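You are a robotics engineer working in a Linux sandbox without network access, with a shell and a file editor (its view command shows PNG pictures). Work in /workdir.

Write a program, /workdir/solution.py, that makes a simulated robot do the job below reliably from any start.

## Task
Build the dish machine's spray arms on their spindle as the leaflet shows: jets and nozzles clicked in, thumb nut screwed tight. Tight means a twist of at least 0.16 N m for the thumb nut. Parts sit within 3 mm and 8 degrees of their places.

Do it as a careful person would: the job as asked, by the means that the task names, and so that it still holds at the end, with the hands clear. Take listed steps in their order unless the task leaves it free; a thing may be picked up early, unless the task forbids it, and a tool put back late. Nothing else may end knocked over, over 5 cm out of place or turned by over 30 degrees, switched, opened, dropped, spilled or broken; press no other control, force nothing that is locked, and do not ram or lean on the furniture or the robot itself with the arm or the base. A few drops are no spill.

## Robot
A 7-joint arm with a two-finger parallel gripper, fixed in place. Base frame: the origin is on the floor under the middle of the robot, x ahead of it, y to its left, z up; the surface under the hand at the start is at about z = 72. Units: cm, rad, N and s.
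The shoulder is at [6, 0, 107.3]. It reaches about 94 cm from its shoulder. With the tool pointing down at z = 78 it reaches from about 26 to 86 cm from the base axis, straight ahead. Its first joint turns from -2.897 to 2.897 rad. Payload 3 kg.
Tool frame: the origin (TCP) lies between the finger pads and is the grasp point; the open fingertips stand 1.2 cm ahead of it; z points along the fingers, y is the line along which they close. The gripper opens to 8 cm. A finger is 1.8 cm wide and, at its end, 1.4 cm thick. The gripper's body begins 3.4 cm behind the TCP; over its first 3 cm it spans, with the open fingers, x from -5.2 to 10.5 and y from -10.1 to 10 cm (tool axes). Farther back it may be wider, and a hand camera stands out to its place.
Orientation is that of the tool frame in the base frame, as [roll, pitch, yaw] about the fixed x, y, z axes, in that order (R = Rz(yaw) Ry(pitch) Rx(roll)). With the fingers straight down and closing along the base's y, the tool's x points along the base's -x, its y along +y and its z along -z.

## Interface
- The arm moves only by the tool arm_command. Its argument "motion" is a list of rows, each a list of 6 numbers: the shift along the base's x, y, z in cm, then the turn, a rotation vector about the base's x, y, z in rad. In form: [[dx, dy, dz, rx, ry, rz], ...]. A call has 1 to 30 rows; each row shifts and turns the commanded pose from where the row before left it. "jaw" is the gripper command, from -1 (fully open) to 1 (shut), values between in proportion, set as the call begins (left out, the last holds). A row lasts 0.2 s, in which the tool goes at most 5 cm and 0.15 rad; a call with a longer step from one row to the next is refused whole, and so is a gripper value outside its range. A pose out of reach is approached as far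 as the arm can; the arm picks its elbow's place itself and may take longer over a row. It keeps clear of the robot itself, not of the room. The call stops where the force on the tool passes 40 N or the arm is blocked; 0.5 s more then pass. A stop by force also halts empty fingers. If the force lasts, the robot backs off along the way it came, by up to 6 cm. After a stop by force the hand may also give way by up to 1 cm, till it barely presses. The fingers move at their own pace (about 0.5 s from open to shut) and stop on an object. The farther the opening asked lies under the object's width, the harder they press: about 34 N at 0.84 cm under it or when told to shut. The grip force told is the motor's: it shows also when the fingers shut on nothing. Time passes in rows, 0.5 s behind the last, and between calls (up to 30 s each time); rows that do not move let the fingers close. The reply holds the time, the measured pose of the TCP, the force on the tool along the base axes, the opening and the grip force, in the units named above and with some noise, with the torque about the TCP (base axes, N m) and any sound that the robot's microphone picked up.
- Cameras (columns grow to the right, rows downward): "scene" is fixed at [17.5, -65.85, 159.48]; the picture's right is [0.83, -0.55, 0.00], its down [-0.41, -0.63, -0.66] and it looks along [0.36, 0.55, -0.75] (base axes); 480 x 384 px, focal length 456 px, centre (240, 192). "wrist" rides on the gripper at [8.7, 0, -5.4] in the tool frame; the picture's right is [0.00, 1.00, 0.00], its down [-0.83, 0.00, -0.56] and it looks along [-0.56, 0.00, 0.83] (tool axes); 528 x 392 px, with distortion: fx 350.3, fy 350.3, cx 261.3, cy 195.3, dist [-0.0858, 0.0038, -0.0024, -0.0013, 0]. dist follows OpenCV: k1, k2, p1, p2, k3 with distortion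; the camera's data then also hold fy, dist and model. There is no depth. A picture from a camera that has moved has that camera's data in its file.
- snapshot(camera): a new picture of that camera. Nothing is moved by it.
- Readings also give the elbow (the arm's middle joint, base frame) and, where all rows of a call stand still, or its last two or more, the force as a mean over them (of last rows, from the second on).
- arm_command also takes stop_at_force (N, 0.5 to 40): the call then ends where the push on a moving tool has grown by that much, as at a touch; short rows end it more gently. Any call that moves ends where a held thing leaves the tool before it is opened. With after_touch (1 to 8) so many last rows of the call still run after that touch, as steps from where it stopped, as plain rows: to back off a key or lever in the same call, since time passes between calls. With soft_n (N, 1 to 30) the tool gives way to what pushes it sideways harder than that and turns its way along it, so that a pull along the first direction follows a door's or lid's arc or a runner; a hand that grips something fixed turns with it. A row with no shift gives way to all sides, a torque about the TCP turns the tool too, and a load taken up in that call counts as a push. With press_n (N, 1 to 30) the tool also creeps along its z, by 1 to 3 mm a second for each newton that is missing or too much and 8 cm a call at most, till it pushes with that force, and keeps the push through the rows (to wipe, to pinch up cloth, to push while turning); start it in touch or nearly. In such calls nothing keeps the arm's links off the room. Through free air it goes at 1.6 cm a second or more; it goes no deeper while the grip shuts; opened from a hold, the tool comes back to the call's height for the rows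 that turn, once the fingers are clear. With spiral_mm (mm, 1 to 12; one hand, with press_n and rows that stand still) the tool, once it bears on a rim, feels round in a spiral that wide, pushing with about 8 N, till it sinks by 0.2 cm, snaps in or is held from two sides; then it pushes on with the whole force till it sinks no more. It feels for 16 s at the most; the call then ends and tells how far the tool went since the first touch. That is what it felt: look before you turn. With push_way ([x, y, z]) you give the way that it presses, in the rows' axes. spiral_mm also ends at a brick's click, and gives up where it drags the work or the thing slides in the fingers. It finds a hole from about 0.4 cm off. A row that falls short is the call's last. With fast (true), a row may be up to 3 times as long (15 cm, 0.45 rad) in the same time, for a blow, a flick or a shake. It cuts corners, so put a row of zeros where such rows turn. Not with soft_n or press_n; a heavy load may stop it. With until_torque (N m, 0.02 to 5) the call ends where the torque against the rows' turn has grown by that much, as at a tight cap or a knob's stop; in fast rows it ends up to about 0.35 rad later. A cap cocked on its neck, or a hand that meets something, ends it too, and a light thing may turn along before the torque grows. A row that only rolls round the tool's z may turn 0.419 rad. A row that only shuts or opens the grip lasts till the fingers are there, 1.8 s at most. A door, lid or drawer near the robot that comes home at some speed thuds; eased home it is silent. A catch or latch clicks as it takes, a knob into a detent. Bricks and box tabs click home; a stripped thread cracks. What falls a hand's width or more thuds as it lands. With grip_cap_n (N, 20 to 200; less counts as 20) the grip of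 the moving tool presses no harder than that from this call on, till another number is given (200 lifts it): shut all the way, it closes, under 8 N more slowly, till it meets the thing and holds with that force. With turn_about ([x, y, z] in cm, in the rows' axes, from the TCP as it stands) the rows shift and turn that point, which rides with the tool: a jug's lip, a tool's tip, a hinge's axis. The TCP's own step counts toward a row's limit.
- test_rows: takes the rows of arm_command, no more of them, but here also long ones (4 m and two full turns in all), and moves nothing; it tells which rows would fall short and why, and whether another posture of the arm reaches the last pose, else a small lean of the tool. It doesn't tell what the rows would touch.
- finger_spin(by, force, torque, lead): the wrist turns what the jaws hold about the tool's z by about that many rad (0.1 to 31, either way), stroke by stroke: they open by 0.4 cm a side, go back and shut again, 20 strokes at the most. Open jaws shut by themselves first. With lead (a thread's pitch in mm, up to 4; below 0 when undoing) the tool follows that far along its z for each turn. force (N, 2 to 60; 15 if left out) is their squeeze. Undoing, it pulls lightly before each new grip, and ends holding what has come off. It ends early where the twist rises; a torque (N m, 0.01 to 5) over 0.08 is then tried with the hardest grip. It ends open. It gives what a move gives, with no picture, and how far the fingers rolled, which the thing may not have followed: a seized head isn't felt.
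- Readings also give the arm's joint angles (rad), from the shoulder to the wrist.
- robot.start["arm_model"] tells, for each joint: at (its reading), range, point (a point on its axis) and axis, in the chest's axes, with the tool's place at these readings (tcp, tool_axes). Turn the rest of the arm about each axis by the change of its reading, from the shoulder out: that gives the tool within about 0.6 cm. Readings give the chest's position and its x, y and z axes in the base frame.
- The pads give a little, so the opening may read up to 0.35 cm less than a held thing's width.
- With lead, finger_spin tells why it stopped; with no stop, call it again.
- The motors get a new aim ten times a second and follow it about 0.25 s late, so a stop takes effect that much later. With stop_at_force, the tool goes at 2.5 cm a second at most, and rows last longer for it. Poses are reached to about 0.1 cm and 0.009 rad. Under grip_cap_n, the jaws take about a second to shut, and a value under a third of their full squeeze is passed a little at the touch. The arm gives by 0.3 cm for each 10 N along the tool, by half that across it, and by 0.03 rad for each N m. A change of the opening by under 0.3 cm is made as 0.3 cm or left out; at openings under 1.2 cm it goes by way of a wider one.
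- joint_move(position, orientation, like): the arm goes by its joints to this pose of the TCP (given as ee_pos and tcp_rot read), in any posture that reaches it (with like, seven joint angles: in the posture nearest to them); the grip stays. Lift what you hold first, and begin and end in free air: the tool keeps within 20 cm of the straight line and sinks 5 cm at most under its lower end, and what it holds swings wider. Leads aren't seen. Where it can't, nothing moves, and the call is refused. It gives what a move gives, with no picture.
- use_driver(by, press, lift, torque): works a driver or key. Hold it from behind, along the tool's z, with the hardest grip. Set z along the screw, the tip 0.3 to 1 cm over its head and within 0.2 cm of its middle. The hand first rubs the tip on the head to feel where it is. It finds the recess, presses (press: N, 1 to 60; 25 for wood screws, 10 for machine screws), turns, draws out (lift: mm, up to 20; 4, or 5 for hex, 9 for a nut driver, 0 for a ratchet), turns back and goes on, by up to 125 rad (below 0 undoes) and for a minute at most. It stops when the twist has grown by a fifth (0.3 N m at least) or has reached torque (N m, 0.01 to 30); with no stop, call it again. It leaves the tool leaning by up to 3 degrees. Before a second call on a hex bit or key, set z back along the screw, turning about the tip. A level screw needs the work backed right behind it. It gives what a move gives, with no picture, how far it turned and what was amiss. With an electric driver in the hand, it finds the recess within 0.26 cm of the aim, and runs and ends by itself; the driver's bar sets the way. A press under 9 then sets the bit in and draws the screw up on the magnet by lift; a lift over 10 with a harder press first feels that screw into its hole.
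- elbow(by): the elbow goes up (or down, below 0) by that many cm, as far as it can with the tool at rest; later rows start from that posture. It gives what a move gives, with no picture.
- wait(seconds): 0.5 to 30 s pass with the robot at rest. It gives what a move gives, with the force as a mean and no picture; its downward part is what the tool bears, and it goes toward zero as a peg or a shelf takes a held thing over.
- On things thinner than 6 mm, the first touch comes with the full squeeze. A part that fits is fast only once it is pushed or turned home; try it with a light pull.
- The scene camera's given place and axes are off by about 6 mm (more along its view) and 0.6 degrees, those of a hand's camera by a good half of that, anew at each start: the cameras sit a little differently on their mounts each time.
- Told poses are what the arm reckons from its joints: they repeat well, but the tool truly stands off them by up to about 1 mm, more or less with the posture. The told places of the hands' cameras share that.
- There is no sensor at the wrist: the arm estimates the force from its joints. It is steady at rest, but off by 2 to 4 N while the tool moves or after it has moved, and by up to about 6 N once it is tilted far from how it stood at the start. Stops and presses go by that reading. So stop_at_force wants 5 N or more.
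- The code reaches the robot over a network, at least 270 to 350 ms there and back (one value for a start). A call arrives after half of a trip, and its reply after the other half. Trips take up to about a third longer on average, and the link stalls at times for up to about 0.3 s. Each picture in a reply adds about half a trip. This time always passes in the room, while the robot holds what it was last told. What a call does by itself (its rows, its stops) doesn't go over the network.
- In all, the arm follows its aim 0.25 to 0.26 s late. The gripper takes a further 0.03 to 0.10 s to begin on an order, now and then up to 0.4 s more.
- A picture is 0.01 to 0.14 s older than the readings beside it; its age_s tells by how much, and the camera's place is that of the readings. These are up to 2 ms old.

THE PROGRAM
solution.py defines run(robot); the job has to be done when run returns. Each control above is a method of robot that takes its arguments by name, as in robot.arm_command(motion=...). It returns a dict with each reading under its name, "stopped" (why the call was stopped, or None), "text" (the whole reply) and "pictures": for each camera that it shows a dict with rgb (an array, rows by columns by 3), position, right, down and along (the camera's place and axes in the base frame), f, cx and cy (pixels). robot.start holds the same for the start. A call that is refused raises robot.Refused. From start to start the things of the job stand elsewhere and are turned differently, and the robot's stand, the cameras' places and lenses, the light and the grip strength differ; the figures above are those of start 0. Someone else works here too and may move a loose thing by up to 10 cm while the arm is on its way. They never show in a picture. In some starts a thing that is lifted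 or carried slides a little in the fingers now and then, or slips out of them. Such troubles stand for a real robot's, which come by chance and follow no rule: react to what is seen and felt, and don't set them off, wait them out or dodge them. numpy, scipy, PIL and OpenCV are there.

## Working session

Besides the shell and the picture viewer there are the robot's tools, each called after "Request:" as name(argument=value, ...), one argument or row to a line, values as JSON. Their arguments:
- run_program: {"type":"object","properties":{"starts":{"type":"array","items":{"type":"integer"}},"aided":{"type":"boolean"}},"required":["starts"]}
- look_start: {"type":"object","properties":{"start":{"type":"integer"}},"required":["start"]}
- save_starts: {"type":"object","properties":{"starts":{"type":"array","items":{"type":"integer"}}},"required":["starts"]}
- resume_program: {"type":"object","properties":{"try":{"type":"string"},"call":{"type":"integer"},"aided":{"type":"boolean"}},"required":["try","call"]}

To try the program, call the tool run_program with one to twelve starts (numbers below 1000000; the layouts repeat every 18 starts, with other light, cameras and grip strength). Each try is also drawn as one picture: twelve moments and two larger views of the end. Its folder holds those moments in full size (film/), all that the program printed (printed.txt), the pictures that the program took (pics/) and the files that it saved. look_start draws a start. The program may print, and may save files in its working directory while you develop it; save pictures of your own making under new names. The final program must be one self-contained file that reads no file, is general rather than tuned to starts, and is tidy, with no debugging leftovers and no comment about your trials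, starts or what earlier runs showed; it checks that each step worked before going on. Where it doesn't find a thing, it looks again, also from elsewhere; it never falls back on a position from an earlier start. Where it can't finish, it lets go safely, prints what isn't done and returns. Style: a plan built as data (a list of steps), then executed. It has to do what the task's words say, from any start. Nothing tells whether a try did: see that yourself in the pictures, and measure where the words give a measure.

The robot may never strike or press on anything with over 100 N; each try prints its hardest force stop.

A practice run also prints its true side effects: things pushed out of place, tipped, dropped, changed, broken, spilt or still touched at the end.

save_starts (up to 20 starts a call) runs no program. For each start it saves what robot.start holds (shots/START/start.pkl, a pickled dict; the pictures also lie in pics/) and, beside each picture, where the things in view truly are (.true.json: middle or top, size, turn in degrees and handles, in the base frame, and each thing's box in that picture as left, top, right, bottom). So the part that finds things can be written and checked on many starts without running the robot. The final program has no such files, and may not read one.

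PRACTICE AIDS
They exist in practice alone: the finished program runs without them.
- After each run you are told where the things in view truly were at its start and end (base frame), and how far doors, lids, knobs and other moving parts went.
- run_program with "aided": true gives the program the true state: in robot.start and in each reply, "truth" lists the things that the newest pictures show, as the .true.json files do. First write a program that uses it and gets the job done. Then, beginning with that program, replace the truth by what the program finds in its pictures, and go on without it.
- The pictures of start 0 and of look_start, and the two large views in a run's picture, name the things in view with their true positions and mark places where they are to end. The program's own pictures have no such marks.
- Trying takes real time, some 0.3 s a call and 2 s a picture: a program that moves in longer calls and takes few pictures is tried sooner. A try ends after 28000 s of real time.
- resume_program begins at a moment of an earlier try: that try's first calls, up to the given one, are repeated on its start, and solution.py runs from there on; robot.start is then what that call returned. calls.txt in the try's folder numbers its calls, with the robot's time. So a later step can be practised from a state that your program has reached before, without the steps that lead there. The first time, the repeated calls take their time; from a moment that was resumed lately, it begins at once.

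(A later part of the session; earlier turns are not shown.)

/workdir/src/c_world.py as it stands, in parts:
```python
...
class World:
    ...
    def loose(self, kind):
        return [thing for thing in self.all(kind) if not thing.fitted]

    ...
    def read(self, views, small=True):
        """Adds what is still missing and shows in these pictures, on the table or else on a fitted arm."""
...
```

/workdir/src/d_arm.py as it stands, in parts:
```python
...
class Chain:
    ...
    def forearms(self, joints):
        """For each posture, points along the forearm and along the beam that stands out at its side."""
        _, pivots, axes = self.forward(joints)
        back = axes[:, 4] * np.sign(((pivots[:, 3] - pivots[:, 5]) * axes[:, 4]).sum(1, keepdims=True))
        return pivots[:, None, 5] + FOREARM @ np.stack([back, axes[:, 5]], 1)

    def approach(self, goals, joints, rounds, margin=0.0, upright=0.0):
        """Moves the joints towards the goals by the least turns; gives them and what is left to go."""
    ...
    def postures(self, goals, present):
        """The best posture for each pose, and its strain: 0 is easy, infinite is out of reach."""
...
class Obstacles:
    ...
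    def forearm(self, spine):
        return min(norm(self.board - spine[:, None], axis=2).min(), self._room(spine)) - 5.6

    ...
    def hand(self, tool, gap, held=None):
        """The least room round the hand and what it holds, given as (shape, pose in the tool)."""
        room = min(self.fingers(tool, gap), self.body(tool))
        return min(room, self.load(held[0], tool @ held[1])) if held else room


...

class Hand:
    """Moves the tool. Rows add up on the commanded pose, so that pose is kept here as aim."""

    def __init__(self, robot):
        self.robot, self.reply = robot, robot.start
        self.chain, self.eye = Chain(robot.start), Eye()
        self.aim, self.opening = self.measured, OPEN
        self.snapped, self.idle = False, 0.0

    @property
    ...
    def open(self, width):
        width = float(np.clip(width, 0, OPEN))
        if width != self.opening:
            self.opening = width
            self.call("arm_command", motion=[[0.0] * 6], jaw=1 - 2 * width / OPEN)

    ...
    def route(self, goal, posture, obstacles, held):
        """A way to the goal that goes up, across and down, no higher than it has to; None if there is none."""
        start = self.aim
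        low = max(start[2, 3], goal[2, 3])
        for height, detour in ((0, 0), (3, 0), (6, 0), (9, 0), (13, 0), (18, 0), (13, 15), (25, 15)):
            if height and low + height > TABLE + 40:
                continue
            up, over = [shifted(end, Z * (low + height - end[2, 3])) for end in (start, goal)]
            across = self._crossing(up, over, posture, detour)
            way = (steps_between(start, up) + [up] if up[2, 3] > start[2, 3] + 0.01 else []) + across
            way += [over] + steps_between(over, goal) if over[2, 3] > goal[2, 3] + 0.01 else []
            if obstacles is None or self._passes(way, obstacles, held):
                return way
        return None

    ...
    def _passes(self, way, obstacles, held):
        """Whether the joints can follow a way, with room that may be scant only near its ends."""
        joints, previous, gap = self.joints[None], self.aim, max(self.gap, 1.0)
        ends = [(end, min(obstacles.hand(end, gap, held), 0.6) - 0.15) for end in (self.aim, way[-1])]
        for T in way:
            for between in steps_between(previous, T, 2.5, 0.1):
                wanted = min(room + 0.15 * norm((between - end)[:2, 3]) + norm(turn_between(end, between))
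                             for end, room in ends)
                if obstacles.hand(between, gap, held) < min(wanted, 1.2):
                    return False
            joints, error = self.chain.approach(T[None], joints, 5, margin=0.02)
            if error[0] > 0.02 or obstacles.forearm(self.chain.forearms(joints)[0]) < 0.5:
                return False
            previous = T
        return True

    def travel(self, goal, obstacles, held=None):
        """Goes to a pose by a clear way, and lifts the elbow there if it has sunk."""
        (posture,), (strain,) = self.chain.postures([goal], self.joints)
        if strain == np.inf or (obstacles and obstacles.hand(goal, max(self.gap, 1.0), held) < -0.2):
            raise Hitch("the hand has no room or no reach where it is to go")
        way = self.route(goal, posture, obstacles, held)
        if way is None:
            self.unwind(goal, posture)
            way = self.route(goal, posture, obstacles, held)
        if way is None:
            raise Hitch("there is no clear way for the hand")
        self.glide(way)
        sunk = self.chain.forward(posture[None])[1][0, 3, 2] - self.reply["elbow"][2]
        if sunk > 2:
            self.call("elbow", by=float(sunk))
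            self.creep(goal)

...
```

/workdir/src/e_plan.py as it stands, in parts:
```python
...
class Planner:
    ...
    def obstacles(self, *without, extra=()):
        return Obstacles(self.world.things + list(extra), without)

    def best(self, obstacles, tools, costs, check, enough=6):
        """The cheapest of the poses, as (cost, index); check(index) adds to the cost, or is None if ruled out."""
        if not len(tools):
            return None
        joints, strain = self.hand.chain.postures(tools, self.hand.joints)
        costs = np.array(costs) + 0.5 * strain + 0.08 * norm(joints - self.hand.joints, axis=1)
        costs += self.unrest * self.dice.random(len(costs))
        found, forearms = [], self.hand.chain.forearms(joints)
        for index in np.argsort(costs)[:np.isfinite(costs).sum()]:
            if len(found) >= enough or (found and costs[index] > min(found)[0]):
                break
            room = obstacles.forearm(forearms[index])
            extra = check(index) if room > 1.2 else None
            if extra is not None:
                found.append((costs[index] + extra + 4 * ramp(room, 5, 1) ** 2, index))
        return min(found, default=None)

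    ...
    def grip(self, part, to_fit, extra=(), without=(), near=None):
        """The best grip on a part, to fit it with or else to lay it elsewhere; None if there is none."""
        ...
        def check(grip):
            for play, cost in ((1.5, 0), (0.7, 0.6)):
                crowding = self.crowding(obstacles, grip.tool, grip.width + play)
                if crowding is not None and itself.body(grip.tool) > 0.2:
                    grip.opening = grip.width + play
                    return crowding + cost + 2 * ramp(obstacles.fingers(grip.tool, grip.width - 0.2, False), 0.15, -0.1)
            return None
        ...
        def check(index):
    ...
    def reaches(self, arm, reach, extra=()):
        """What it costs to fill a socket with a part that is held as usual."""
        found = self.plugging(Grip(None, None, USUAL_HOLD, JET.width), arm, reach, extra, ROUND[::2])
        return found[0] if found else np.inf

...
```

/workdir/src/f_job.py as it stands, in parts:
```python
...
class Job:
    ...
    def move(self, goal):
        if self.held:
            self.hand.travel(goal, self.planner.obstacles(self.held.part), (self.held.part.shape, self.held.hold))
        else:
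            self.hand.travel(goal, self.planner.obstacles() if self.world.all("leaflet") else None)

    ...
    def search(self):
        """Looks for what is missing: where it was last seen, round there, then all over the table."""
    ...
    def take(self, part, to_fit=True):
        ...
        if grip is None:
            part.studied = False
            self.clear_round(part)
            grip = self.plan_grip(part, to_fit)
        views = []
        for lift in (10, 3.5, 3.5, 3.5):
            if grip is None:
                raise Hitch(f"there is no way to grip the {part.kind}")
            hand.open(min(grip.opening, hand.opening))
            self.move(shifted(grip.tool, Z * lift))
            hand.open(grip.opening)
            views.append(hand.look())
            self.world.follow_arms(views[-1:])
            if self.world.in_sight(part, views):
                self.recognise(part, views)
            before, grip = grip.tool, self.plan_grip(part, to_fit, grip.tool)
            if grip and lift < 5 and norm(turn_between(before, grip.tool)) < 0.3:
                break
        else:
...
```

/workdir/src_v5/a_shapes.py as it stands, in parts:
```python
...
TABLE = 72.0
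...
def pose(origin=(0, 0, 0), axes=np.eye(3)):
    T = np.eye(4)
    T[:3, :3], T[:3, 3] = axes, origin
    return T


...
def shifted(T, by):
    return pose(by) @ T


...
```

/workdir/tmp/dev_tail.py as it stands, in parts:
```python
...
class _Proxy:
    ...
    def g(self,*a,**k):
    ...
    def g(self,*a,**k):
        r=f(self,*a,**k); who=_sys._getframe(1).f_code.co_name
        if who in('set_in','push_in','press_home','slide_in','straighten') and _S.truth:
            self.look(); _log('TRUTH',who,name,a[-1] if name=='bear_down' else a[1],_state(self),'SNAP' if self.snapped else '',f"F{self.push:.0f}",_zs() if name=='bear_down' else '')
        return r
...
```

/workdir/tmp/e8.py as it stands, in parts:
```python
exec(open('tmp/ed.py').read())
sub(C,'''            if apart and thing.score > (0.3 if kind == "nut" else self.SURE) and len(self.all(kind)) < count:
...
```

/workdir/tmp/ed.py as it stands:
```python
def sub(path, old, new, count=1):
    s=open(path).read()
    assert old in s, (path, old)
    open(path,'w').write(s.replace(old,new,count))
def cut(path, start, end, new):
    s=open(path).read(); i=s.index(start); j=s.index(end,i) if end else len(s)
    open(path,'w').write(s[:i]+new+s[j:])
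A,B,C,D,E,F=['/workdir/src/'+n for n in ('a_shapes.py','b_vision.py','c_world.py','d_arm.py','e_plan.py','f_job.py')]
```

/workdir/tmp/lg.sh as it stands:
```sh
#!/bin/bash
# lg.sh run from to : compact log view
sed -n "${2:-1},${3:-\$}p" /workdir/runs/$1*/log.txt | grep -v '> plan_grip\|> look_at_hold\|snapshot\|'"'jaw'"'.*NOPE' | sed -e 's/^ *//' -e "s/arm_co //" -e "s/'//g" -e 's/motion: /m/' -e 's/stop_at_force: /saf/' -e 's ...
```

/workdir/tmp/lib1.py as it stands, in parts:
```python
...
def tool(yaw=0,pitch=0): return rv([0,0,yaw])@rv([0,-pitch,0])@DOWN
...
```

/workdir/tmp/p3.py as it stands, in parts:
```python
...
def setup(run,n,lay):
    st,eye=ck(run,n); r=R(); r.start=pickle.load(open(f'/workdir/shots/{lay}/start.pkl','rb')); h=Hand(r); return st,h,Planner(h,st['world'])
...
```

Request:
run_program(
  starts=[300,301,302,303,304,305,306,307,308],
)

```text
start 300: the program ran to its end; ended at 1466 s after 620 calls; force stops 0; side effects: none; picture: runs/042_start300/film.png
truly, at the start (base frame, cm): arm bearing middle [57.3, 42.1, 74.4], turned -72.0 degrees; wash arm middle [75.8, 35.2, 73.2], turned 92.0 degrees; arm spacer middle [59.8, 15.3, 73.1], turned 14.0 degrees; rinse arm middle [75.4, -7.6, 73.0], turned -84.0 degrees; thrust washer middle [62.1, -17.0, 74.8], turned -87.0 degrees; red jet middle [44.6, 26.8, 73.0], turned -112.0 degrees; blue jet middle [54.7, 53.2, 73.0], turned 132.0 degrees; blue jet middle [69.8, 52.1, 73.0], turned 76.0 degrees; red jet middle [39.9, 33.1, 73.0], turned 25.0 degrees; rinse nozzle middle [54.7, 0.3, 72.7], turned -126.0 degrees; rinse nozzle middle [82.3, 10.9, 72.7], turned -131.0 degrees; rinse nozzle middle [54.6, -27.0, 72.7], turned 13.0 degrees; rinse nozzle middle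 [71.2, 10.0, 72.7], turned -111.0 degrees; thumb nut middle [51.8, -17.5, 72.8], turned -29.0 degrees
truly, at the end (base frame, cm): wash arm middle [66.6, 14.0, 77.7], turned 90.0 degrees; arm spacer middle [66.5, 14.0, 80.0], turned 71.0 degrees; rinse arm middle [66.5, 14.0, 82.1], turned -2.0 degrees; thrust washer middle [66.5, 14.1, 83.3], turned -105.0 degrees; red jet middle [66.5, 26.5, 78.6], turned 124.0 degrees; blue jet middle [66.6, 7.5, 78.6], turned -179.0 degrees; blue jet middle [66.6, 20.5, 78.6], turned 171.0 degrees; red jet middle [66.6, 1.5, 78.6], turned -150.0 degrees; rinse nozzle middle [61.0, 14.2, 82.9], turned 86.0 degrees; rinse nozzle middle [71.9, 13.9, 82.9], turned 73.0 degrees; rinse nozzle middle [77.4, 13.8, 82.9], turned 58.0 degrees; rinse nozzle middle [55.5, 14.3, 82.9], turned 171.0 degrees; thumb nut middle [66.5, 14.0, 84.4], turned -22.0 degrees; jet rack middle [61.1, 35.9, 73.2], turned -86.0 degrees; nozzle rack middle [59.1, -13.1, 73.3], turned -87.0 degrees; spray arm leaflet middle [96.7, 16.4, 85.3], turned -90.0 degrees
The spray arms are built.

start 301: the program ran to its end; ended at 1436 s after 605 calls; force stops 0; side effects: none; picture: runs/042_start301/film.png
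truly, at the start (base frame, cm): arm bearing middle [40.3, 43.0, 72.5], turned 28.0 degrees; wash arm middle [36.9, 78.5, 73.2], turned 120.0 degrees; arm spacer middle [56.2, 43.8, 73.1], turned -166.0 degrees; rinse arm middle [72.2, 43.6, 73.0], turned 131.0 degrees; thrust washer middle [71.6, 27.8, 74.8], turned -45.0 degrees; red jet middle [24.8, 57.3, 73.0], turned -64.0 degrees; blue jet middle [11.7, 59.3, 73.0], turned -167.0 degrees; blue jet middle [50.6, 31.6, 73.0], turned 7.0 degrees; red jet middle [53.7, 60.2, 73.0], turned 15.0 degrees; rinse nozzle middle [57.2, 54.7, 72.7], turned -120.0 degrees; rinse nozzle middle [43.8, 36.2, 72.7], turned 54.0 degrees; rinse nozzle middle [50.6, 38.9, 72.7], turned -132.0 degrees; rinse nozzle middle [60.5, 24.1, 72.7], turned 156.0 degrees; thumb nut middle [60.8, 58.0, 72.8], turned 17.0 degrees; nozzle rack middle [66.8, 28.6, 73.3], turned -45.0 degrees
truly, at the end (base frame, cm): wash arm middle [51.3, 49.9, 77.7], turned 136.0 degrees; arm spacer middle [51.2, 49.9, 80.0], turned 132.0 degrees; rinse arm middle [51.2, 49.8, 82.1], turned -134.0 degrees; thrust washer middle [51.3, 49.9, 83.3], turned -74.0 degrees; red jet middle [42.3, 58.5, 78.6], turned 136.0 degrees; blue jet middle [56.0, 45.4, 78.6], turned -125.0 degrees; blue jet middle [46.6, 54.4, 78.6], turned -134.0 degrees; red jet middle [60.4, 41.2, 78.6], turned -133.0 degrees; rinse nozzle middle [43.6, 41.9, 82.9], turned -132.0 degrees; rinse nozzle middle [47.4, 45.9, 82.9], turned 137.0 degrees; rinse nozzle middle [58.9, 57.7, 82.9], turned 95.0 degrees; rinse nozzle middle [55.1, 53.8, 82.9], turned 125.0 degrees; thumb nut middle [51.3, 49.8, 84.4], turned 16.0 degrees; nozzle rack middle [66.8, 28.6, 73.3], turned -45.0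 degrees; spray arm leaflet middle [66.8, 75.3, 85.3], turned -45.0 degrees; jet rack middle [30.1, 65.4, 73.2], turned -45.0 degrees
Hitch: the fingers met something on their way to the nozzle
The spray arms are built.

start 302: the program ran to its end; ended at 1484 s after 630 calls; force stops 0; side effects: none; picture: runs/042_start302/film.png
truly, at the start (base frame, cm): arm bearing middle [48.5, 14.0, 72.5], turned 1.0 degrees; wash arm middle [72.7, 19.4, 73.2], turned -84.0 degrees; arm spacer middle [55.3, 2.8, 73.1], turned 157.0 degrees; rinse arm middle [64.6, -28.9, 73.0], turned -84.0 degrees; thrust washer middle [52.9, -37.1, 74.8], turned -91.0 degrees; red jet middle [43.3, 11.0, 73.0], turned -171.0 degrees; blue jet middle [65.0, 4.5, 73.0], turned -69.0 degrees; blue jet middle [45.7, 26.1, 73.0], turned -24.0 degrees; red jet middle [51.5, -10.7, 73.0], turned 162.0 degrees; rinse nozzle middle [77.1, -20.2, 72.7], turned -142.0 degrees; rinse nozzle middle [73.2, -19.9, 72.7], turned 42.0 degrees; rinse nozzle middle [58.9, -46.4, 72.7], turned -164.0 degrees; rinse nozzle middle [49.7, -16.3, 72.7], turned 136.0 degrees; thumb nut middle [71.9, -4.0, 72.8], turned -162.0 degrees
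truly, at the end (base frame, cm): wash arm middle [61.4, -6.0, 77.7], turned -89.0 degrees; arm spacer middle [61.5, -5.9, 80.0], turned -164.0 degrees; rinse arm middle [61.5, -6.0, 82.1], turned -1.0 degrees; thrust washer middle [61.5, -6.0, 83.3], turned 20.0 degrees; red jet middle [61.6, -18.5, 78.6], turned -14.0 degrees; blue jet middle [61.5, -12.5, 78.6], turned -137.0 degrees; blue jet middle [61.4, 0.5, 78.6], turned -179.0 degrees; red jet middle [61.3, 6.5, 78.6], turned 179.0 degrees; rinse nozzle middle [50.5, -5.7, 82.9], turned 175.0 degrees; rinse nozzle middle [67.0, -6.1, 82.9], turned -79.0 degrees; rinse nozzle middle [72.5, -6.2, 82.9], turned -43.0 degrees; rinse nozzle middle [56.0, -5.9, 82.9], turned -83.0 degrees; thumb nut middle [61.5, -6.0, 84.4], turned -170.0 degrees; jet rack middle [57.5, 20.0, 73.2], turned -90.0 degrees; nozzle rack middle [50.1, -33.1, 73.3], turned -91.0 degrees; spray arm leaflet middle [90.6, -13.9, 85.3], turned -91.0 degrees
Hitch: the washer caught on the spindle
Hitch: the washer caught on the spindle
The spray arms are built.

start 303: the program ran to its end; ended at 658 s after 284 calls; force stops 0; side effects: none; picture: runs/042_start303/film.png
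truly, at the start (base frame, cm): arm bearing middle [46.3, 8.1, 73.5], turned -125.0 degrees; wash arm middle [70.4, 23.5, 73.2], turned -103.0 degrees; arm spacer middle [80.5, 26.0, 73.1], turned -60.0 degrees; rinse arm middle [78.8, -19.5, 73.0], turned 90.0 degrees; thrust washer middle [66.4, -35.0, 74.8], turned -87.0 degrees; red jet middle [58.2, 33.3, 73.0], turned -153.0 degrees; blue jet middle [78.8, 1.4, 73.0], turned -135.0 degrees; blue jet middle [49.2, -2.7, 73.0], turned -149.0 degrees; red jet middle [61.5, 1.9, 73.0], turned 85.0 degrees; rinse nozzle middle [62.2, -17.7, 72.7], turned -80.0 degrees; rinse nozzle middle [53.7, -28.3, 72.7], turned 93.0 degrees; rinse nozzle middle [67.0, -13.2, 72.7], turned 142.0 degrees; rinse nozzle middle [65.9, -45.3, 72.7], turned -19.0 degrees; thumb nut middle [73.9, -39.3, 72.8], turned -28.0 degrees; jet rack middle [52.9, 11.7, 73.2], turned -88.0 degrees
truly, at the end (base frame, cm): wash arm middle [66.5, -6.0, 77.7], turned -50.0 degrees; arm spacer middle [80.5, 26.0, 73.1], turned -60.0 degrees; rinse arm middle [37.0, -45.9, 73.0], turned 88.0 degrees; thrust washer middle [66.4, -35.0, 74.8], turned -87.0 degrees; red jet middle [58.5, 3.6, 78.6], turned 71.0 degrees; blue jet middle [28.8, -10.2, 73.1], turned -17.0 degrees; blue jet middle [62.3, -1.0, 78.6], turned -149.0 degrees; red jet middle [74.5, -15.7, 78.6], turned -26.0 degrees; rinse nozzle middle [42.8, -24.9, 72.8], turned -121.0 degrees; rinse nozzle middle [53.7, -28.3, 72.7], turned 93.0 degrees; rinse nozzle middle [50.1, -47.2, 72.8], turned -150.0 degrees; rinse nozzle middle [65.9, -45.3, 72.7], turned -19.0 degrees; thumb nut middle [73.9, -39.3, 72.8], turned -28.0 degrees; nozzle rack middle [63.4, -31.1, 73.3], turned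 -87.0 degrees
Hitch: the arm did not get through: stopped in row 4: the held thing left the tool; the commanded pose is now 
Hitch: the arm did not get through: stopped in row 8: the held thing left the tool; the commanded pose is now 
Hitch: the hand has no room or no reach where it is to go
Hitch: the hand has no room or no reach where it is to go
Hitch: the hand has no room or no reach where it is to go
Hitch: the hand has no room or no reach where it is to go
Hitch: the hand has no room or no reach where it is to go
Hitch: the hand has no room or no reach where it is to go
Not done: second blue jet in an inner socket; spacer on the spindle; rinse arm on the spindle; first nozzle in the rinse arm; second nozzle in the rinse arm; third nozzle in the rinse arm; fourth nozz

start 304: the program ran to its end; ended at 1593 s after 680 calls; force stops 0; side effects: none; picture: runs/042_start304/film.png
truly, at the start (base frame, cm): arm bearing middle [69.6, -9.7, 72.8], turned -160.0 degrees; wash arm middle [82.2, 13.0, 73.2], turned 78.0 degrees; arm spacer middle [65.9, -4.9, 73.1], turned 101.0 degrees; rinse arm middle [81.2, -45.2, 73.0], turned -117.0 degrees; thrust washer middle [68.6, -49.1, 74.8], turned -89.0 degrees; red jet middle [61.9, -11.0, 73.0], turned -22.0 degrees; blue jet middle [84.8, -14.2, 73.0], turned -123.0 degrees; blue jet middle [73.5, 25.3, 73.0], turned -167.0 degrees; red jet middle [77.9, -8.6, 73.0], turned -96.0 degrees; rinse nozzle middle [55.8, -34.9, 72.7], turned -74.0 degrees; rinse nozzle middle [85.5, -21.3, 72.7], turned 54.0 degrees; rinse nozzle middle [81.6, -25.0, 72.7], turned 134.0 degrees; rinse nozzle middle [73.6, -20.0, 73.3], turned 34.0 degrees; thumb nut middle [75.3, -30.6, 72.8], turned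 -3.0 degrees
truly, at the end (base frame, cm): wash arm middle [71.6, -16.0, 77.7], turned -91.0 degrees; arm spacer middle [71.5, -16.0, 80.0], turned 152.0 degrees; rinse arm middle [71.5, -16.0, 82.1], turned -180.0 degrees; thrust washer middle [71.5, -16.0, 83.3], turned 6.0 degrees; red jet middle [71.7, -3.5, 78.6], turned -163.0 degrees; blue jet middle [71.5, -22.5, 78.6], turned 165.0 degrees; blue jet middle [71.6, -9.5, 78.6], turned 171.0 degrees; red jet middle [71.4, -28.5, 78.6], turned -62.0 degrees; rinse nozzle middle [77.0, -16.0, 82.9], turned -82.0 degrees; rinse nozzle middle [82.5, -15.9, 82.9], turned -87.0 degrees; rinse nozzle middle [60.6, -16.1, 82.9], turned 155.0 degrees; rinse nozzle middle [66.1, -16.1, 83.0], turned -76.0 degrees; thumb nut middle [71.5, -16.0, 84.4], turned -3.0 degrees; jet rack middle [67.5, 10.0, 73.2], turned -90.0 degrees; spray arm leaflet middle [102.3, -17.3, 85.3], turned -90.0 degrees; nozzle rack middle [65.7, -45.1, 73.3], turned -89.0 degrees
Hitch: the rinse arm is not where it was
The spray arms are built.

start 305: the program ran to its end; ended at 1775 s after 770 calls; force stops 0; side effects: none; picture: runs/042_start305/film.png
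truly, at the start (base frame, cm): arm bearing middle [30.6, 61.7, 74.4], turned 13.0 degrees; wash arm middle [41.2, 74.1, 73.2], turned -53.0 degrees; arm spacer middle [61.8, 51.7, 73.1], turned 14.0 degrees; rinse arm middle [77.7, 36.1, 73.0], turned 124.0 degrees; thrust washer middle [71.6, 27.8, 74.8], turned -45.0 degrees; red jet middle [10.7, 65.2, 73.0], turned -70.0 degrees; blue jet middle [38.4, 48.3, 73.0], turned -89.0 degrees; blue jet middle [47.6, 38.6, 73.0], turned 109.0 degrees; red jet middle [24.0, 43.8, 73.0], turned -85.0 degrees; rinse nozzle middle [77.8, 20.8, 72.7], turned -57.0 degrees; rinse nozzle middle [42.0, 50.9, 72.7], turned 113.0 degrees; rinse nozzle middle [54.8, 35.5, 72.7], turned -55.0 degrees; rinse nozzle middle [54.0, 30.4, 72.7], turned 19.0 degrees; thumb nut middle [57.9, 45.7, 72.8], turned 159.0 degrees
truly, at the end (base frame, cm): wash arm middle [51.3, 49.9, 77.7], turned -44.0 degrees; arm spacer middle [51.3, 49.9, 80.0], turned -46.0 degrees; rinse arm middle [51.2, 49.9, 82.1], turned 45.0 degrees; thrust washer middle [51.3, 49.8, 83.3], turned -3.0 degrees; red jet middle [42.3, 58.6, 78.6], turned 135.0 degrees; blue jet middle [55.9, 45.4, 78.6], turned -169.0 degrees; blue jet middle [46.6, 54.4, 78.6], turned -74.0 degrees; red jet middle [60.2, 41.2, 78.6], turned -135.0 degrees; rinse nozzle middle [43.4, 42.2, 83.0], turned -84.0 degrees; rinse nozzle middle [59.1, 57.6, 82.9], turned 57.0 degrees; rinse nozzle middle [55.2, 53.7, 82.9], turned -50.0 degrees; rinse nozzle middle [47.3, 46.0, 83.0], turned 161.0 degrees; thumb nut middle [51.3, 49.8, 84.4], turned -169.0 degrees; nozzle rack middle [66.8, 28.6, 73.3], turned -45.0 degrees; spray arm leaflet middle [75.5, 66.9, 85.3], turned -41.0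 degrees
Hitch: the arm did not get through: stopped in row 9: the held thing left the tool; the commanded pose is now 
Hitch: the nozzle has fallen out of its socket
Hitch: the arm did not get through: stopped in row 4: the held thing left the tool; the commanded pose is now 
The spray arms are built.

start 306: the program ran to its end; ended at 1618 s after 681 calls; force stops 0; side effects: none; picture: runs/042_start306/film.png
truly, at the start (base frame, cm): arm bearing middle [52.3, 11.9, 72.5], turned 104.0 degrees; wash arm middle [76.1, 16.5, 73.2], turned -74.0 degrees; arm spacer middle [71.1, -13.4, 73.4], turned 20.0 degrees; rinse arm middle [79.2, -28.4, 73.0], turned -82.0 degrees; thrust washer middle [65.8, -40.5, 74.8], turned -92.0 degrees; red jet middle [59.2, -0.4, 73.0], turned 99.0 degrees; blue jet middle [69.6, -17.7, 73.0], turned -134.0 degrees; blue jet middle [51.2, -6.9, 73.0], turned 3.0 degrees; red jet middle [37.7, 20.1, 73.0], turned 179.0 degrees; rinse nozzle middle [82.7, -10.7, 72.7], turned -169.0 degrees; rinse nozzle middle [51.7, -25.4, 72.7], turned 150.0 degrees; rinse nozzle middle [55.8, -46.4, 72.7], turned 25.0 degrees; rinse nozzle middle [69.4, -48.0, 72.7], turned 120.0 degrees; thumb nut middle [86.5, -31.5, 72.8], turned -93.0 degrees
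truly, at the end (base frame, cm): wash arm middle [66.4, -6.0, 77.7], turned -89.0 degrees; arm spacer middle [66.5, -6.0, 80.0], turned -28.0 degrees; rinse arm middle [66.4, -6.0, 82.1], turned -1.0 degrees; thrust washer middle [66.5, -6.0, 83.3], turned -110.0 degrees; red jet middle [66.6, -18.5, 78.6], turned 42.0 degrees; blue jet middle [66.4, 0.5, 78.6], turned 173.0 degrees; blue jet middle [66.5, -12.5, 78.6], turned 180.0 degrees; red jet middle [66.3, 6.5, 78.6], turned -107.0 degrees; rinse nozzle middle [77.4, -6.3, 82.9], turned -81.0 degrees; rinse nozzle middle [61.0, -5.9, 82.9], turned 93.0 degrees; rinse nozzle middle [71.9, -6.1, 82.9], turned 87.0 degrees; rinse nozzle middle [55.5, -5.8, 82.9], turned -131.0 degrees; thumb nut middle [66.5, -6.0, 84.4], turned -108.0 degrees; nozzle rack middle [63.1, -36.4, 73.3], turned -92.0 degrees; spray arm leaflet middle [96.4, -2.0, 85.3], turned -88.0 degrees; jet rack middle [60.8, 21.8, 73.2], turned -97.0 degrees
Hitch: the arm did not get through: stopped in row 17: the held thing left the tool; the commanded pose is now
Hitch: the arm did not get through: stopped in row 6: the held thing left the tool; the commanded pose is now 
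Hitch: the arm did not get through: stopped in row 7: the held thing left the tool; the commanded pose is now 
Hitch: the arm did not get through: stopped in row 5: the held thing left the tool; the commanded pose is now 
Hitch: the arm did not get through: stopped in row 4: the held thing left the tool; the commanded pose is now 
Hitch: the nut is not where it was
The spray arms are built.

start 307: the program ran to its end; ended at 1451 s after 616 calls; force stops 0; side effects: none; picture: runs/042_start307/film.png
truly, at the start (base frame, cm): arm bearing middle [44.2, -31.8, 74.4], turned -48.0 degrees; wash arm middle [64.1, -45.9, 73.2], turned 59.0 degrees; arm spacer middle [34.9, -40.8, 73.1], turned 50.0 degrees; rinse arm middle [29.8, -79.0, 73.0], turned -108.0 degrees; thrust washer middle [17.3, -63.5, 74.8], turned -127.0 degrees; red jet middle [61.9, -30.4, 73.0], turned 113.0 degrees; blue jet middle [28.7, -41.4, 73.0], turned 79.0 degrees; blue jet middle [38.8, -43.2, 73.0], turned 39.0 degrees; red jet middle [43.3, -50.0, 73.0], turned 47.0 degrees; rinse nozzle middle [41.3, -57.7, 73.3], turned 116.0 degrees; rinse nozzle middle [44.7, -61.6, 72.7], turned -147.0 degrees; rinse nozzle middle [7.0, -77.5, 72.7], turned 15.0 degrees; rinse nozzle middle [31.8, -61.4, 72.7], turned 10.0 degrees; thumb nut middle [34.6, -51.2, 72.9], turned 12.0 degrees; nozzle rack middle [17.4, -58.6, 73.3], turned -127.0 degrees
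truly, at the end (base frame, cm): wash arm middle [39.2, -54.7, 77.7], turned 46.0 degrees; arm spacer middle [39.2, -54.8, 80.0], turned 18.0 degrees; rinse arm middle [39.2, -54.7, 82.1], turned -44.0 degrees; thrust washer middle [39.2, -54.8, 83.3], turned -141.0 degrees; red jet middle [30.5, -63.7, 78.6], turned 151.0 degrees; blue jet middle [43.8, -50.1, 78.6], turned 127.0 degrees; blue jet middle [34.7, -59.4, 78.6], turned 162.0 degrees; red jet middle [48.0, -45.8, 78.6], turned 56.0 degrees; rinse nozzle middle [31.3, -47.1, 82.9], turned -166.0 degrees; rinse nozzle middle [43.2, -58.5, 82.9], turned -64.0 degrees; rinse nozzle middle [35.3, -50.9, 82.9], turned 46.0 degrees; rinse nozzle middle [47.2, -62.3, 82.9], turned 10.0 degrees; thumb nut middle [39.3, -54.8, 84.4], turned 32.0 degrees; nozzle rack middle [17.4, -58.6, 73.3], turned -127.0 degrees; jet rack middle [47.1, -26.7, 73.2], turned -122.0 degrees; spray arm leaflet middle [57.4, -78.9, 85.3], turned -136.0 degrees
Hitch: the nozzle is not where it was
The spray arms are built.

start 308: the program ran to its end; ended at 1385 s after 563 calls; force stops 0; side effects: none; picture: runs/042_start308/film.png
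truly, at the start (base frame, cm): arm bearing middle [52.6, 28.2, 72.5], turned -112.0 degrees; wash arm middle [73.4, 14.0, 73.2], turned -89.0 degrees; arm spacer middle [81.5, -1.1, 73.1], turned -102.0 degrees; rinse arm middle [73.4, -36.4, 73.0], turned -92.0 degrees; thrust washer middle [64.7, -43.4, 74.8], turned -67.0 degrees; red jet middle [53.8, -4.2, 73.0], turned -108.0 degrees; blue jet middle [81.1, 19.5, 73.0], turned 87.0 degrees; blue jet middle [63.8, -0.9, 73.0], turned 46.0 degrees; red jet middle [62.5, -22.0, 73.0], turned 46.0 degrees; rinse nozzle middle [57.7, -23.9, 72.7], turned 162.0 degrees; rinse nozzle middle [80.1, -37.3, 72.7], turned -16.0 degrees; rinse nozzle middle [68.4, -17.5, 72.7], turned 12.0 degrees; rinse nozzle middle [74.6, -17.4, 72.7], turned 166.0 degrees; thumb nut middle [74.7, -12.6, 72.8], turned 170.0 degrees; nozzle rack middle [60.6, -40.8, 73.3], turned -67.0 degrees
truly, at the end (base frame, cm): wash arm middle [66.6, -11.0, 77.7], turned -90.0 degrees; arm spacer middle [66.6, -11.0, 80.0], turned -60.0 degrees; rinse arm middle [66.5, -11.0, 82.1], turned -2.0 degrees; thrust washer middle [66.6, -11.0, 83.3], turned 23.0 degrees; red jet middle [66.6, -23.5, 78.6], turned -30.0 degrees; blue jet middle [66.6, -17.5, 78.6], turned -180.0 degrees; blue jet middle [66.6, -4.5, 78.6], turned -107.0 degrees; red jet middle [66.6, 1.5, 78.6], turned 121.0 degrees; rinse nozzle middle [55.5, -10.7, 82.9], turned 137.0 degrees; rinse nozzle middle [77.5, -11.4, 82.9], turned -62.0 degrees; rinse nozzle middle [61.0, -10.9, 82.9], turned -108.0 degrees; rinse nozzle middle [72.0, -11.2, 82.9], turned -69.0 degrees; thumb nut middle [66.5, -11.0, 84.4], turned 170.0 degrees; jet rack middle [62.5, 15.0, 73.2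], turned -90.0 degrees; spray arm leaflet middle [95.5, -3.9, 85.3], turned -93.0 degrees
The spray arms are built.
```

```bash
cd /workdir
python tmp/dg.py 042 | sed 's/stopped in row [0-9]*: the held thing left the tool; the commanded pose is[ n]*/SLIP/g' | cut -c1-220; grep -h "leant\|hardest" runs/042*/log.txt | cut -c1-260 | head -5; n=$(grep -n "^Hitch: the hand has no room" runs/042_start303/log.txt | head -1 | cut -d: -f1); W=170 bash tmp/lg.sh 042_start303 $((n-36)) $n | grep -v "follow_arms\|jaw\|HITCH"
```

```text
042_start300  b! r! r! b! n! n! nP! n! nnN | lays 6 turns 1 | 
042_start301  b! r! r! b! n! n! n! n! nnN | lays 6 turns 2 | 
042_start302  b! r! r! b! n! n! n! n! nnN | lays 7 turns 1 | 
042_start303  b! r! r! b b b b b b b b | lays 5 turns 0 | #30 SLIP; #268 heard: thud; #268 SLIP
042_start304  b! r! r! b! nP! nP! n! n! nnN | lays 8 turns 1 | 
042_start305  b! r! r! b b! n nP! n! n! nP! nnN | lays 7 turns 4 | #289 heard: thud; #289 SLIP; #418 heard: thud; #573 uncover nozzle; #678 heard: thud; #678 SLIP; #713 out of reach; #714 unwind; #735 out of reach; #736 
042_start306  b! r r! r! b! n! n! n! n!   nnN | lays 8 turns 1 | #95 heard: thud; #95 SLIP; #197 heard: thud; #197 SLIP; #325 heard: thud; #325 SLIP; #361 SLIP; #609 SLIP; #616 out of reach; #617 out of reach; #618 out o
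042_start307  b! r! r! b! n! n! n! n! nnN | lays 6 turns 2 | 
042_start308  b! r! r! b! n! n! n! n! nnN | lays 6 turns 1 | 
#268 {m25} p=[50.32, -31.17, 84.26] F=[-0.4, -1.9, 1.4] gap=0.0 stopped in row 8: the held thing left the tool; the commanded pose is now the measured one [heard: thud]
> recover the arm did not get through: stopped in row 8: the held thing left the tool; the commanded pose is now the measured one
Hitch: the arm did not get through: stopped in row 8: the held thing left the tool; the commanded pose is now the measured one
#269 {m4} p=[50.33, -31.19, 88.28] F=[-0.6, -2.9, 0.7] gap=0.0 
===== step 8 second blue jet in an inner socket after call 269 cpu=137
> plug blue jet -6.5
> set_in blue jet wash arm@[66.33 -5.99 77.56] tilt=0 s=0.00 yaw=129.6 -6.5
#270 {m9} p=[47.22, -25.44, 96.02] F=[-0.4, -1.0, 1.3] gap=0.0 
#273 {m22} p=[46.87, -36.79, 95.96] F=[-0.1, -0.2, 0.8] gap=7.97 
> _read
= _read [blue jet] (0.2s)
#275 {m11} p=[66.98, -30.06, 96.75] F=[-0.9, -1.6, -0.3] gap=7.97 
#277 {m12} p=[43.92, -17.55, 95.96] F=[-0.4, -1.8, 1.0] gap=7.97 
#279 {m10} p=[30.94, -36.08, 95.96] F=[0.3, -1.2, -0.6] gap=7.97 
#281 {m15} p=[54.98, -50.63, 95.95] F=[-1.8, -1.0, 0.7] gap=7.97 
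> _read
= _read [] (0.9s)
> take blue jet@[ 28.73 -10.21 73.2 ] tilt=91 s=0.72
= plan_grip [ 28.46 -11.15 73.76] head=74 pitch=15 o=[-1.09 0. 0.85] pitch=-75.8 y=-0.00 c=1.3 w=2.1 op=3.6 (0.1s)
> recover the hand has no room or no reach where it is to go
Hitch: the hand has no room or no reach where it is to go
```

```bash
cd /workdir && export OMP_NUM_THREADS=1 OPENBLAS_NUM_THREADS=1 && cat > tmp/q4.py <<'EOF'
exec(open('/workdir/tmp/p3.py').read().split("if __name__")[0])
st,h,pl=setup('042_start303',284,15); w=pl.world
p=w.loose('blue jet')[0]; g=pl.grip(p,True); print(g.tool[:3,3])
for lift in (0,3.5,7,10):
    T=shifted(g.tool,lift*Z); j,s=h.chain.postures([T],h.joints); print(lift,j.round(2),s,pl.obstacles().hand(T,3.6))
print(h.chain.low,h.chain.high); print(cv2.pointPolygonTest(w.rim,(28.7,-10.2),True))
EOF
python tmp/q4.py; for s in 305 306; do echo == $s; grep -n "out of reach" runs/042_start$s/log.txt | cut -c1-60 | tr '\n' ' '; done; n=$(grep -n "out of reach" runs/042_start306/log.txt | head -1 | cut -d: -f1); W=230 bash tmp/lg.sh 042_start306 $((n-14)) $((n+22)) | grep -v "follow_arms\|jaw\|HITCH"
```

```text
[ 28.46  -11.145  73.76 ]
0 [[-0.34  0.33  0.    2.84  1.59  0.26 -3.22]] [1.533] 0.3676569386923063
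3.5 [[ 0.73 -0.97 -2.03  2.92 -1.58  0.73 -1.03]] [inf] 2.29286231730369
7 [[ 0.53 -1.36 -1.88  2.92 -1.57  1.17 -1.07]] [inf] 5.447948854416674
10 [[ 0.4  -1.61 -1.83  2.92 -1.66  1.78 -1.04]] [inf] 10.367656938692306
[-2.862 -1.728 -2.862  0.105 -2.862 -0.576 -3.648] [2.862 1.728 2.862 3.037 2.862 3.124 2.077]
1.7000007629394531
== 305
1220:    #713 arm_co {'motion': 5} t=1494.4 p=[59.86, 58.66, 1246:    #735 arm_co {'motion': 5} t=1551.7 p=[59.89, 58.83, == 306
1101:      #616 arm_co {'motion': 10} t=1325.7 p=[79.46, -31 1102:      #617 arm_co {'motion': 7} t=1327.0 p=[79.48, -31. 1103:      #618 arm_co {'motion': 7} t=1328.3 p=[79.47, -31. 1110:  #619 arm_co {'motion': 4} t=1329.3 p=[79.39, -31.79,  #610 {m4} p=[74.77, -32.23, 82.56] F=[-2.5, -2.4, -1.0] gap=0.0 
===== step 17 thumb nut screwed tight after call 610 cpu=195
> screw
#611 {m17} p=[77.3, -26.26, 95.98] F=[-2.5, -1.0, 0.6] gap=0.0 
#614 {m22} p=[68.35, -33.01, 96.03] F=[-0.4, 0.4, -0.1] gap=8.0 
> _read
= _read [] (7.4s)
> take nut@[ 80.36 -31.82 72.77] tilt=1 s=0.73
= plan_grip [ 80.49 -31.86 73.5 ] head=-15 pitch=15 o=[ 0.53 -0. 1.45] pitch=14.5 y=-0.00 c=0.5 w=3.4 op=4.9 (1.4s)
> study nut@[ 80.36 -31.82 72.77] tilt=1 s=0.73
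#616 {m10} p=[79.46, -31.98, 95.96] F=[-3.1, 0.4, 0.0] gap=8.0 [out of reach, approached as far as the arm can: row 4 (row 4: the arm is stretched; short by 0.4 cm and 0.0 rad)]
#617 {m7} p=[79.48, -31.93, 95.98] F=[-2.2, -0.3, -0.9] gap=8.0 [out of reach, approached as far as the arm can: row 1 (row 1: the arm is stretched; short by 0.3 cm and 0.0 rad)]
#618 {m7} p=[79.47, -31.84, 95.96] F=[-3.2, 0.2, 0.7] gap=8.0 [out of reach, approached as far as the arm can: row 1 (row 1: the arm is stretched; short by 0.3 cm and 0.0 rad)]
= recognise False nut@[ 80.36 -31.82 72.77] tilt=1 s=0.73 (0.0s)
> recover the nut is not where it was
Hitch: the nut is not where it was
#619 {m4} p=[79.39, -31.79, 96.88] F=[-1.6, 0.0, -1.8] gap=8.0 [out of reach, approached as far as the arm can: row 1 (row 1: the arm is stretched; short by 1.0 cm and 0.0 rad)]
===== step 17 thumb nut screwed tight after call 619 cpu=205
> screw
#620 {m10} p=[74.31, -29.44, 96.08] F=[-2.8, -0.8, 0.1] gap=8.0 
#622 {m14} p=[78.37, -17.63, 92.33] F=[-2.1, 0.1, 0.5] gap=8.0 
> _read
= _read [] (5.4s)
> take nut@[ 80.34 -31.82 72.73] tilt=0 s=0.76
= plan_grip [ 80.46 -31.82 73.53] head=-0 pitch=15 o=[ 0.54 -0. 1.5 ] pitch=15.2 y=0.00 c=0.7 w=3.4 op=4.9 (1.4s)
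> study nut@[ 80.34 -31.82 72.73] tilt=0 s=0.76
#624 {m12} p=[80.08, -31.39, 85.2] F=[-1.2, -1.1, 0.6] gap=8.0 
```

```bash
cd /workdir && cat > tmp/st2.py <<'EOF'
import re,glob,numpy as np
vec=lambda s:np.array([float(x) for x in re.findall(r'-?\d+\.?\d*',s)])
for L in sorted(glob.glob('/workdir/runs/03[2-9]*/log.txt')+glob.glob('/workdir/runs/04*/log.txt')):
    ls=[l.strip() for l in open(L)]
    for i,l in enumerate(ls):
        if l.startswith('#') and 'held thing left' in l:
            p=vec(re.search(r'p=\[(.*?)\]',l).group(1)); row=int(re.search(r'row (\d+)',l).group(1)); n=int(re.search(r"motion': (\d+)",l).group(1))
            prev=[x for x in ls[:i] if x.startswith('#') and 'p=[' in x][-1]; p0=vec(re.search(r'p=\[(.*?)\]',prev).group(1))
            kind=[x for x in ls[:i] if x.startswith('> take')][-1][7:].split('@')[0]
            nx=[vec(re.search(r'@\[(.*?)\]',x).group(1)) for x in ls[i:] if x.startswith('> take '+kind)][:4]
            q=min(nx,key=lambda q:np.linalg.norm((q-p)[:2])) if nx else p*np.nan
            print(L.split('/')[-2][-3:],kind[:8].ljust(8),f'row {row}/{n} h={p[2]-72:.1f} up={p[2]-p0[2]:.1f} moved={np.linalg.norm((p-p0)[:2]):.1f} rolled={np.linalg.norm((q-p)[:2]):.0f}')
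EOF
python tmp/st2.py
```

```text
t26 nozzle   row 5/26 h=15.7 up=9.3 moved=0.2 rolled=1
t26 nozzle   row 5/7 h=6.1 up=4.6 moved=0.1 rolled=8
t26 nozzle   row 10/26 h=16.4 up=9.9 moved=9.5 rolled=7
210 nozzle   row 10/26 h=16.6 up=10.1 moved=16.3 rolled=11
213 nut      row 6/7 h=6.3 up=4.9 moved=0.0 rolled=2
211 rinse ar row 4/30 h=9.7 up=2.8 moved=1.5 rolled=nan
211 nozzle   row 12/17 h=12.3 up=-0.0 moved=9.9 rolled=11
303 red jet  row 4/13 h=6.4 up=0.0 moved=2.8 rolled=0
303 blue jet row 8/25 h=12.3 up=5.8 moved=7.1 rolled=30
305 blue jet row 9/30 h=18.5 up=11.8 moved=5.1 rolled=10
305 washer   row 4/15 h=16.2 up=7.4 moved=1.9 rolled=2
306 nozzle   row 17/28 h=12.3 up=5.9 moved=30.0 rolled=5
306 red jet  row 6/30 h=15.4 up=8.9 moved=2.1 rolled=5
306 spacer   row 7/19 h=16.8 up=10.0 moved=10.4 rolled=3
306 rinse ar row 5/7 h=5.8 up=4.1 moved=0.1 rolled=0
306 nut      row 4/17 h=6.6 up=0.0 moved=11.6 rolled=6
```

```bash
cd /workdir && export OMP_NUM_THREADS=1 OPENBLAS_NUM_THREADS=1 && python - <<'EOF'
exec(open('tmp/ed.py').read())
sub(E,'''        """The cheapest of the poses, as (cost, index); check(index) adds to the cost, or is None if ruled out."""
        if not len(tools):
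            return None
        joints, strain = self.hand.chain.postures(tools, self.hand.joints)
''','''        """The cheapest of the poses that the arm reaches and can rise from, as (cost, index); None if there is none.

        check(index) gives a further cost, or None to rule a pose out.
        """
        if not len(tools):
            return None
        chain = self.hand.chain
        joints, strain = chain.postures(tools, self.hand.joints)
        strain[chain.approach(pose(5 * Z) @ np.array(tools), joints, 8, margin=0.08)[1] > 0.003] = np.inf
''')
sub(E,"found, forearms = [], self.hand.chain.forearms(joints)","found, forearms = [], chain.forearms(joints)")
sub(D,'''        for height, detour in ((0, 0), (3, 0), (6, 0), (9, 0), (13, 0), (18, 0), (13, 15), (25, 15)):
            if height and low + height > TABLE + 40:
                continue
            up, over = [shifted(end, Z * (low + height - end[2, 3])) for end in (start, goal)]
''','''        arches = ((0, 0), (3, 0), (6, 0), (9, 0), (13, 0), (18, 0), (13, 15), (25, 15))
        for slant, (height, detour) in itertools.product((0, 1), arches):
            if height and low + height > TABLE + 40:
                continue
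            up, over = [raised(end, low + height, slant) for end in (start, goal)]
''')
sub(D,'''class Hand:
''','''def raised(tool, height, slant):
    """The tool lifted to a height, on a way that slants by that much towards where the arm reaches easily."""
    out = norm(tool[:2, 3])
    aside = slant * (np.clip(out, 48, 70) - out) / 15
    return shifted(tool, (height - tool[2, 3]) * (Z + aside * tool[:3, 3] * (1, 1, 0) / out))


class Hand:
''')
sub(D,'''            if error[0] > 0.02 or obstacles.forearm(self.chain.forearms(joints)[0]) < 0.5:
''','''            stretched = joints[0, 3] < min(0.55, self.joints[3] - 0.02)
            if error[0] > 0.02 or stretched or obstacles.forearm(self.chain.forearms(joints)[0]) < 0.5:
''')
sub(D,'''    def travel(self, goal, obstacles, held=None):
''','''    def reaches(self, goal):
        return self.chain.postures([goal], self.joints)[1][0] < np.inf

    def travel(self, goal, obstacles, held=None):
''')
sub(F,'''            hand.open(min(grip.opening, hand.opening))
            self.move(shifted(grip.tool, Z * lift))
''','''            if not hand.reaches(shifted(grip.tool, Z * lift)):
                continue
            hand.open(min(grip.opening, hand.opening))
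            self.move(shifted(grip.tool, Z * lift))
''')
EOF
python tmp/q4.py;  n=$(grep -n "^Hitch: the washer caught" runs/042_start302/log.txt | head -1 | cut -d: -f1); W=150 bash tmp/lg.sh 042_start302 $((n-36)) $((n+62)) | grep -v "follow_arms\|jaw\|HITCH\|recover" | grep -v "{m[0-9]*} "
```

```text
[ 28.416 -11.3    73.788]
0 [[-0.5   0.32  0.    2.84  1.38  0.43 -3.17]] [0.967] 0.3202621429087884
3.5 [[-0.36  0.15 -0.15  2.92  1.21  0.48 -2.99]] [0.999] 2.2412730561168717
7 [[ 0.33 -1.61 -1.95  2.92 -1.54  1.36 -1.22]] [inf] 5.391903455661442
10 [[ 0.28 -1.61 -1.88  2.92 -1.53  1.64 -1.17]] [inf] 10.320262142908788
[-2.862 -1.728 -2.862  0.105 -2.862 -0.576 -3.648] [2.862 1.728 2.862 3.037 2.862 3.124 2.077]
1.7000007629394531
= recognise True washer@[ 52.94 -37.05 74.75] tilt=1 s=0.82 (0.4s)
= plan_grip [ 52.93 -37.04 75.71] head=30 pitch=-0 o=[-0. 0. 1.16] pitch=-0.1 y=0.00 c=1.4 w=3.0 op=4.5 (0.6s)
#512 {m12, safnp.int64(8)} p=[52.93, -37.02, 75.62] F=[-2.0, 0.8, 0.1] gap=4.48 
= look_at_hold o=[ 0. -0. 1.] pitch=0.3 y=0.00 washer@[ 52.81 -37.08 79.82] tilt=0 s=0.52 (0.1s)
> over_tip
= look_at_hold o=[-0. -0. 1.] pitch=0.6 y=-0.00 washer@[61.42 -5.96 87.01] tilt=0 s=0.52 (0.1s)
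= over_tip [61.48 -5.97 85.7 ] head=69 pitch=1 ERR [0.05 0.02 0.51] (0.3s)
#520 {m12, safnp.int64(8)} p=[61.55, -5.97, 84.39] F=[-1.5, 2.3, 2.1] gap=2.89 stopped in row 11 
#522 {m4, safnp.int64(8)} p=[61.55, -5.97, 84.39] F=[-1.3, 2.1, 1.4] gap=2.89 stopped in row 4 
#524 {m4, safnp.int64(8)} p=[61.43, -5.94, 84.4] F=[2.3, 1.0, 6.0] gap=2.89 
#527 {m4, safnp.int64(8)} p=[61.59, -5.87, 84.38] F=[-0.6, 1.1, 1.7] gap=2.89 stopped in row 4 
#529 {m4, safnp.int64(8)} p=[61.47, -5.98, 84.38] F=[-0.5, 2.9, 6.4] gap=2.89 
#532 {m4, safnp.int64(8)} p=[61.45, -5.88, 84.39] F=[0.3, 0.2, 5.2] gap=2.89 
#535 {m4, safnp.int64(8)} p=[61.54, -5.99, 84.39] F=[0.1, 2.5, -0.5] gap=2.89 stopped in row 4 
Hitch: the washer caught on the spindle
===== step 15 washer on the spindle after call 537 cpu=168
> thread washer
> slip_on washer
> over_tip
= look_at_hold o=[-0.01 -0. 1. ] pitch=0.6 y=-0.00 washer@[61.43 -5.97 87.08] tilt=0 s=0.53 (0.1s)
= over_tip [61.47 -5.96 85.71] head=69 pitch=1 ERR [-0.01 0. 0.48] (0.3s)
#542 {m12, safnp.int64(8)} p=[61.5, -5.98, 84.37] F=[-0.9, 1.8, 1.4] gap=2.89 stopped in row 12 
#544 {m4, safnp.int64(8)} p=[61.59, -5.97, 84.4] F=[-1.0, 2.3, -0.7] gap=2.89 stopped in row 4 
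#546 {m4, safnp.int64(8)} p=[61.43, -5.91, 84.36] F=[-0.7, 2.8, 5.0] gap=2.89 
#549 {m4, safnp.int64(8)} p=[61.54, -5.84, 84.41] F=[-2.5, 0.7, 5.5] gap=2.89 
#552 {m4, safnp.int64(8)} p=[61.46, -6.17, 84.55] F=[-1.7, 0.7, -0.3] gap=2.89 stopped in row 4 
#554 {m5, safnp.int64(8)} p=[61.45, -5.9, 84.41] F=[-0.4, 0.0, 1.1] gap=2.89 stopped in row 5 
#556 {m4, safnp.int64(8)} p=[61.54, -6.03, 84.38] F=[-3.7, 1.6, 5.4] gap=2.89 
Hitch: the washer caught on the spindle
===== step 15 washer on the spindle after call 558 cpu=168
> thread washer
> slip_on washer
> lay
= spot [44. 37. 73.32] head=180 pitch=0 (0.5s)
= look_at_hold o=[-0.01 -0.01 1. ] pitch=-1.9 y=-0.00 washer@[43.93 36.95 76.45] tilt=2 s=0.53 (0.2s)
#562 {m11, safnp.int64(6)} p=[43.92, 36.95, 73.28] F=[-3.0, 1.0, 0.0] gap=2.89 
> take washer@[43.91 36.96 72.2 ] tilt=0 s=0.53
= plan_grip [43.91 36.96 73.34] head=-150 pitch=0 o=[-0. -0. 1.34] pitch=-0.0 y=0.00 c=2.0 w=3.0 op=4.5 (0.5s)
= recognise True washer@[43.91 36.87 72.22] tilt=2 s=0.74 (0.2s)
= plan_grip [43.9 36.88 73.36] head=-135 pitch=-0 o=[-0.01 -0. 1.34] pitch=-1.9 y=-0.00 c=2.6 w=3.0 op=4.5 (0.3s)
= recognise True washer@[43.92 36.86 72.21] tilt=2 s=0.75 (0.3s)
= plan_grip [43.91 36.86 73.35] head=-105 pitch=0 o=[-0.01 0. 1.34] pitch=-1.8 y=-0.00 c=3.2 w=3.0 op=4.5 (0.3s)
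= recognise True washer@[43.95 36.88 72.26] tilt=1 s=0.77 (0.5s)
= plan_grip [43.94 36.89 73.4 ] head=-105 pitch=-0 o=[0. 0. 1.34] pitch=0.0 y=-0.00 c=2.1 w=3.0 op=4.5 (0.6s)
```

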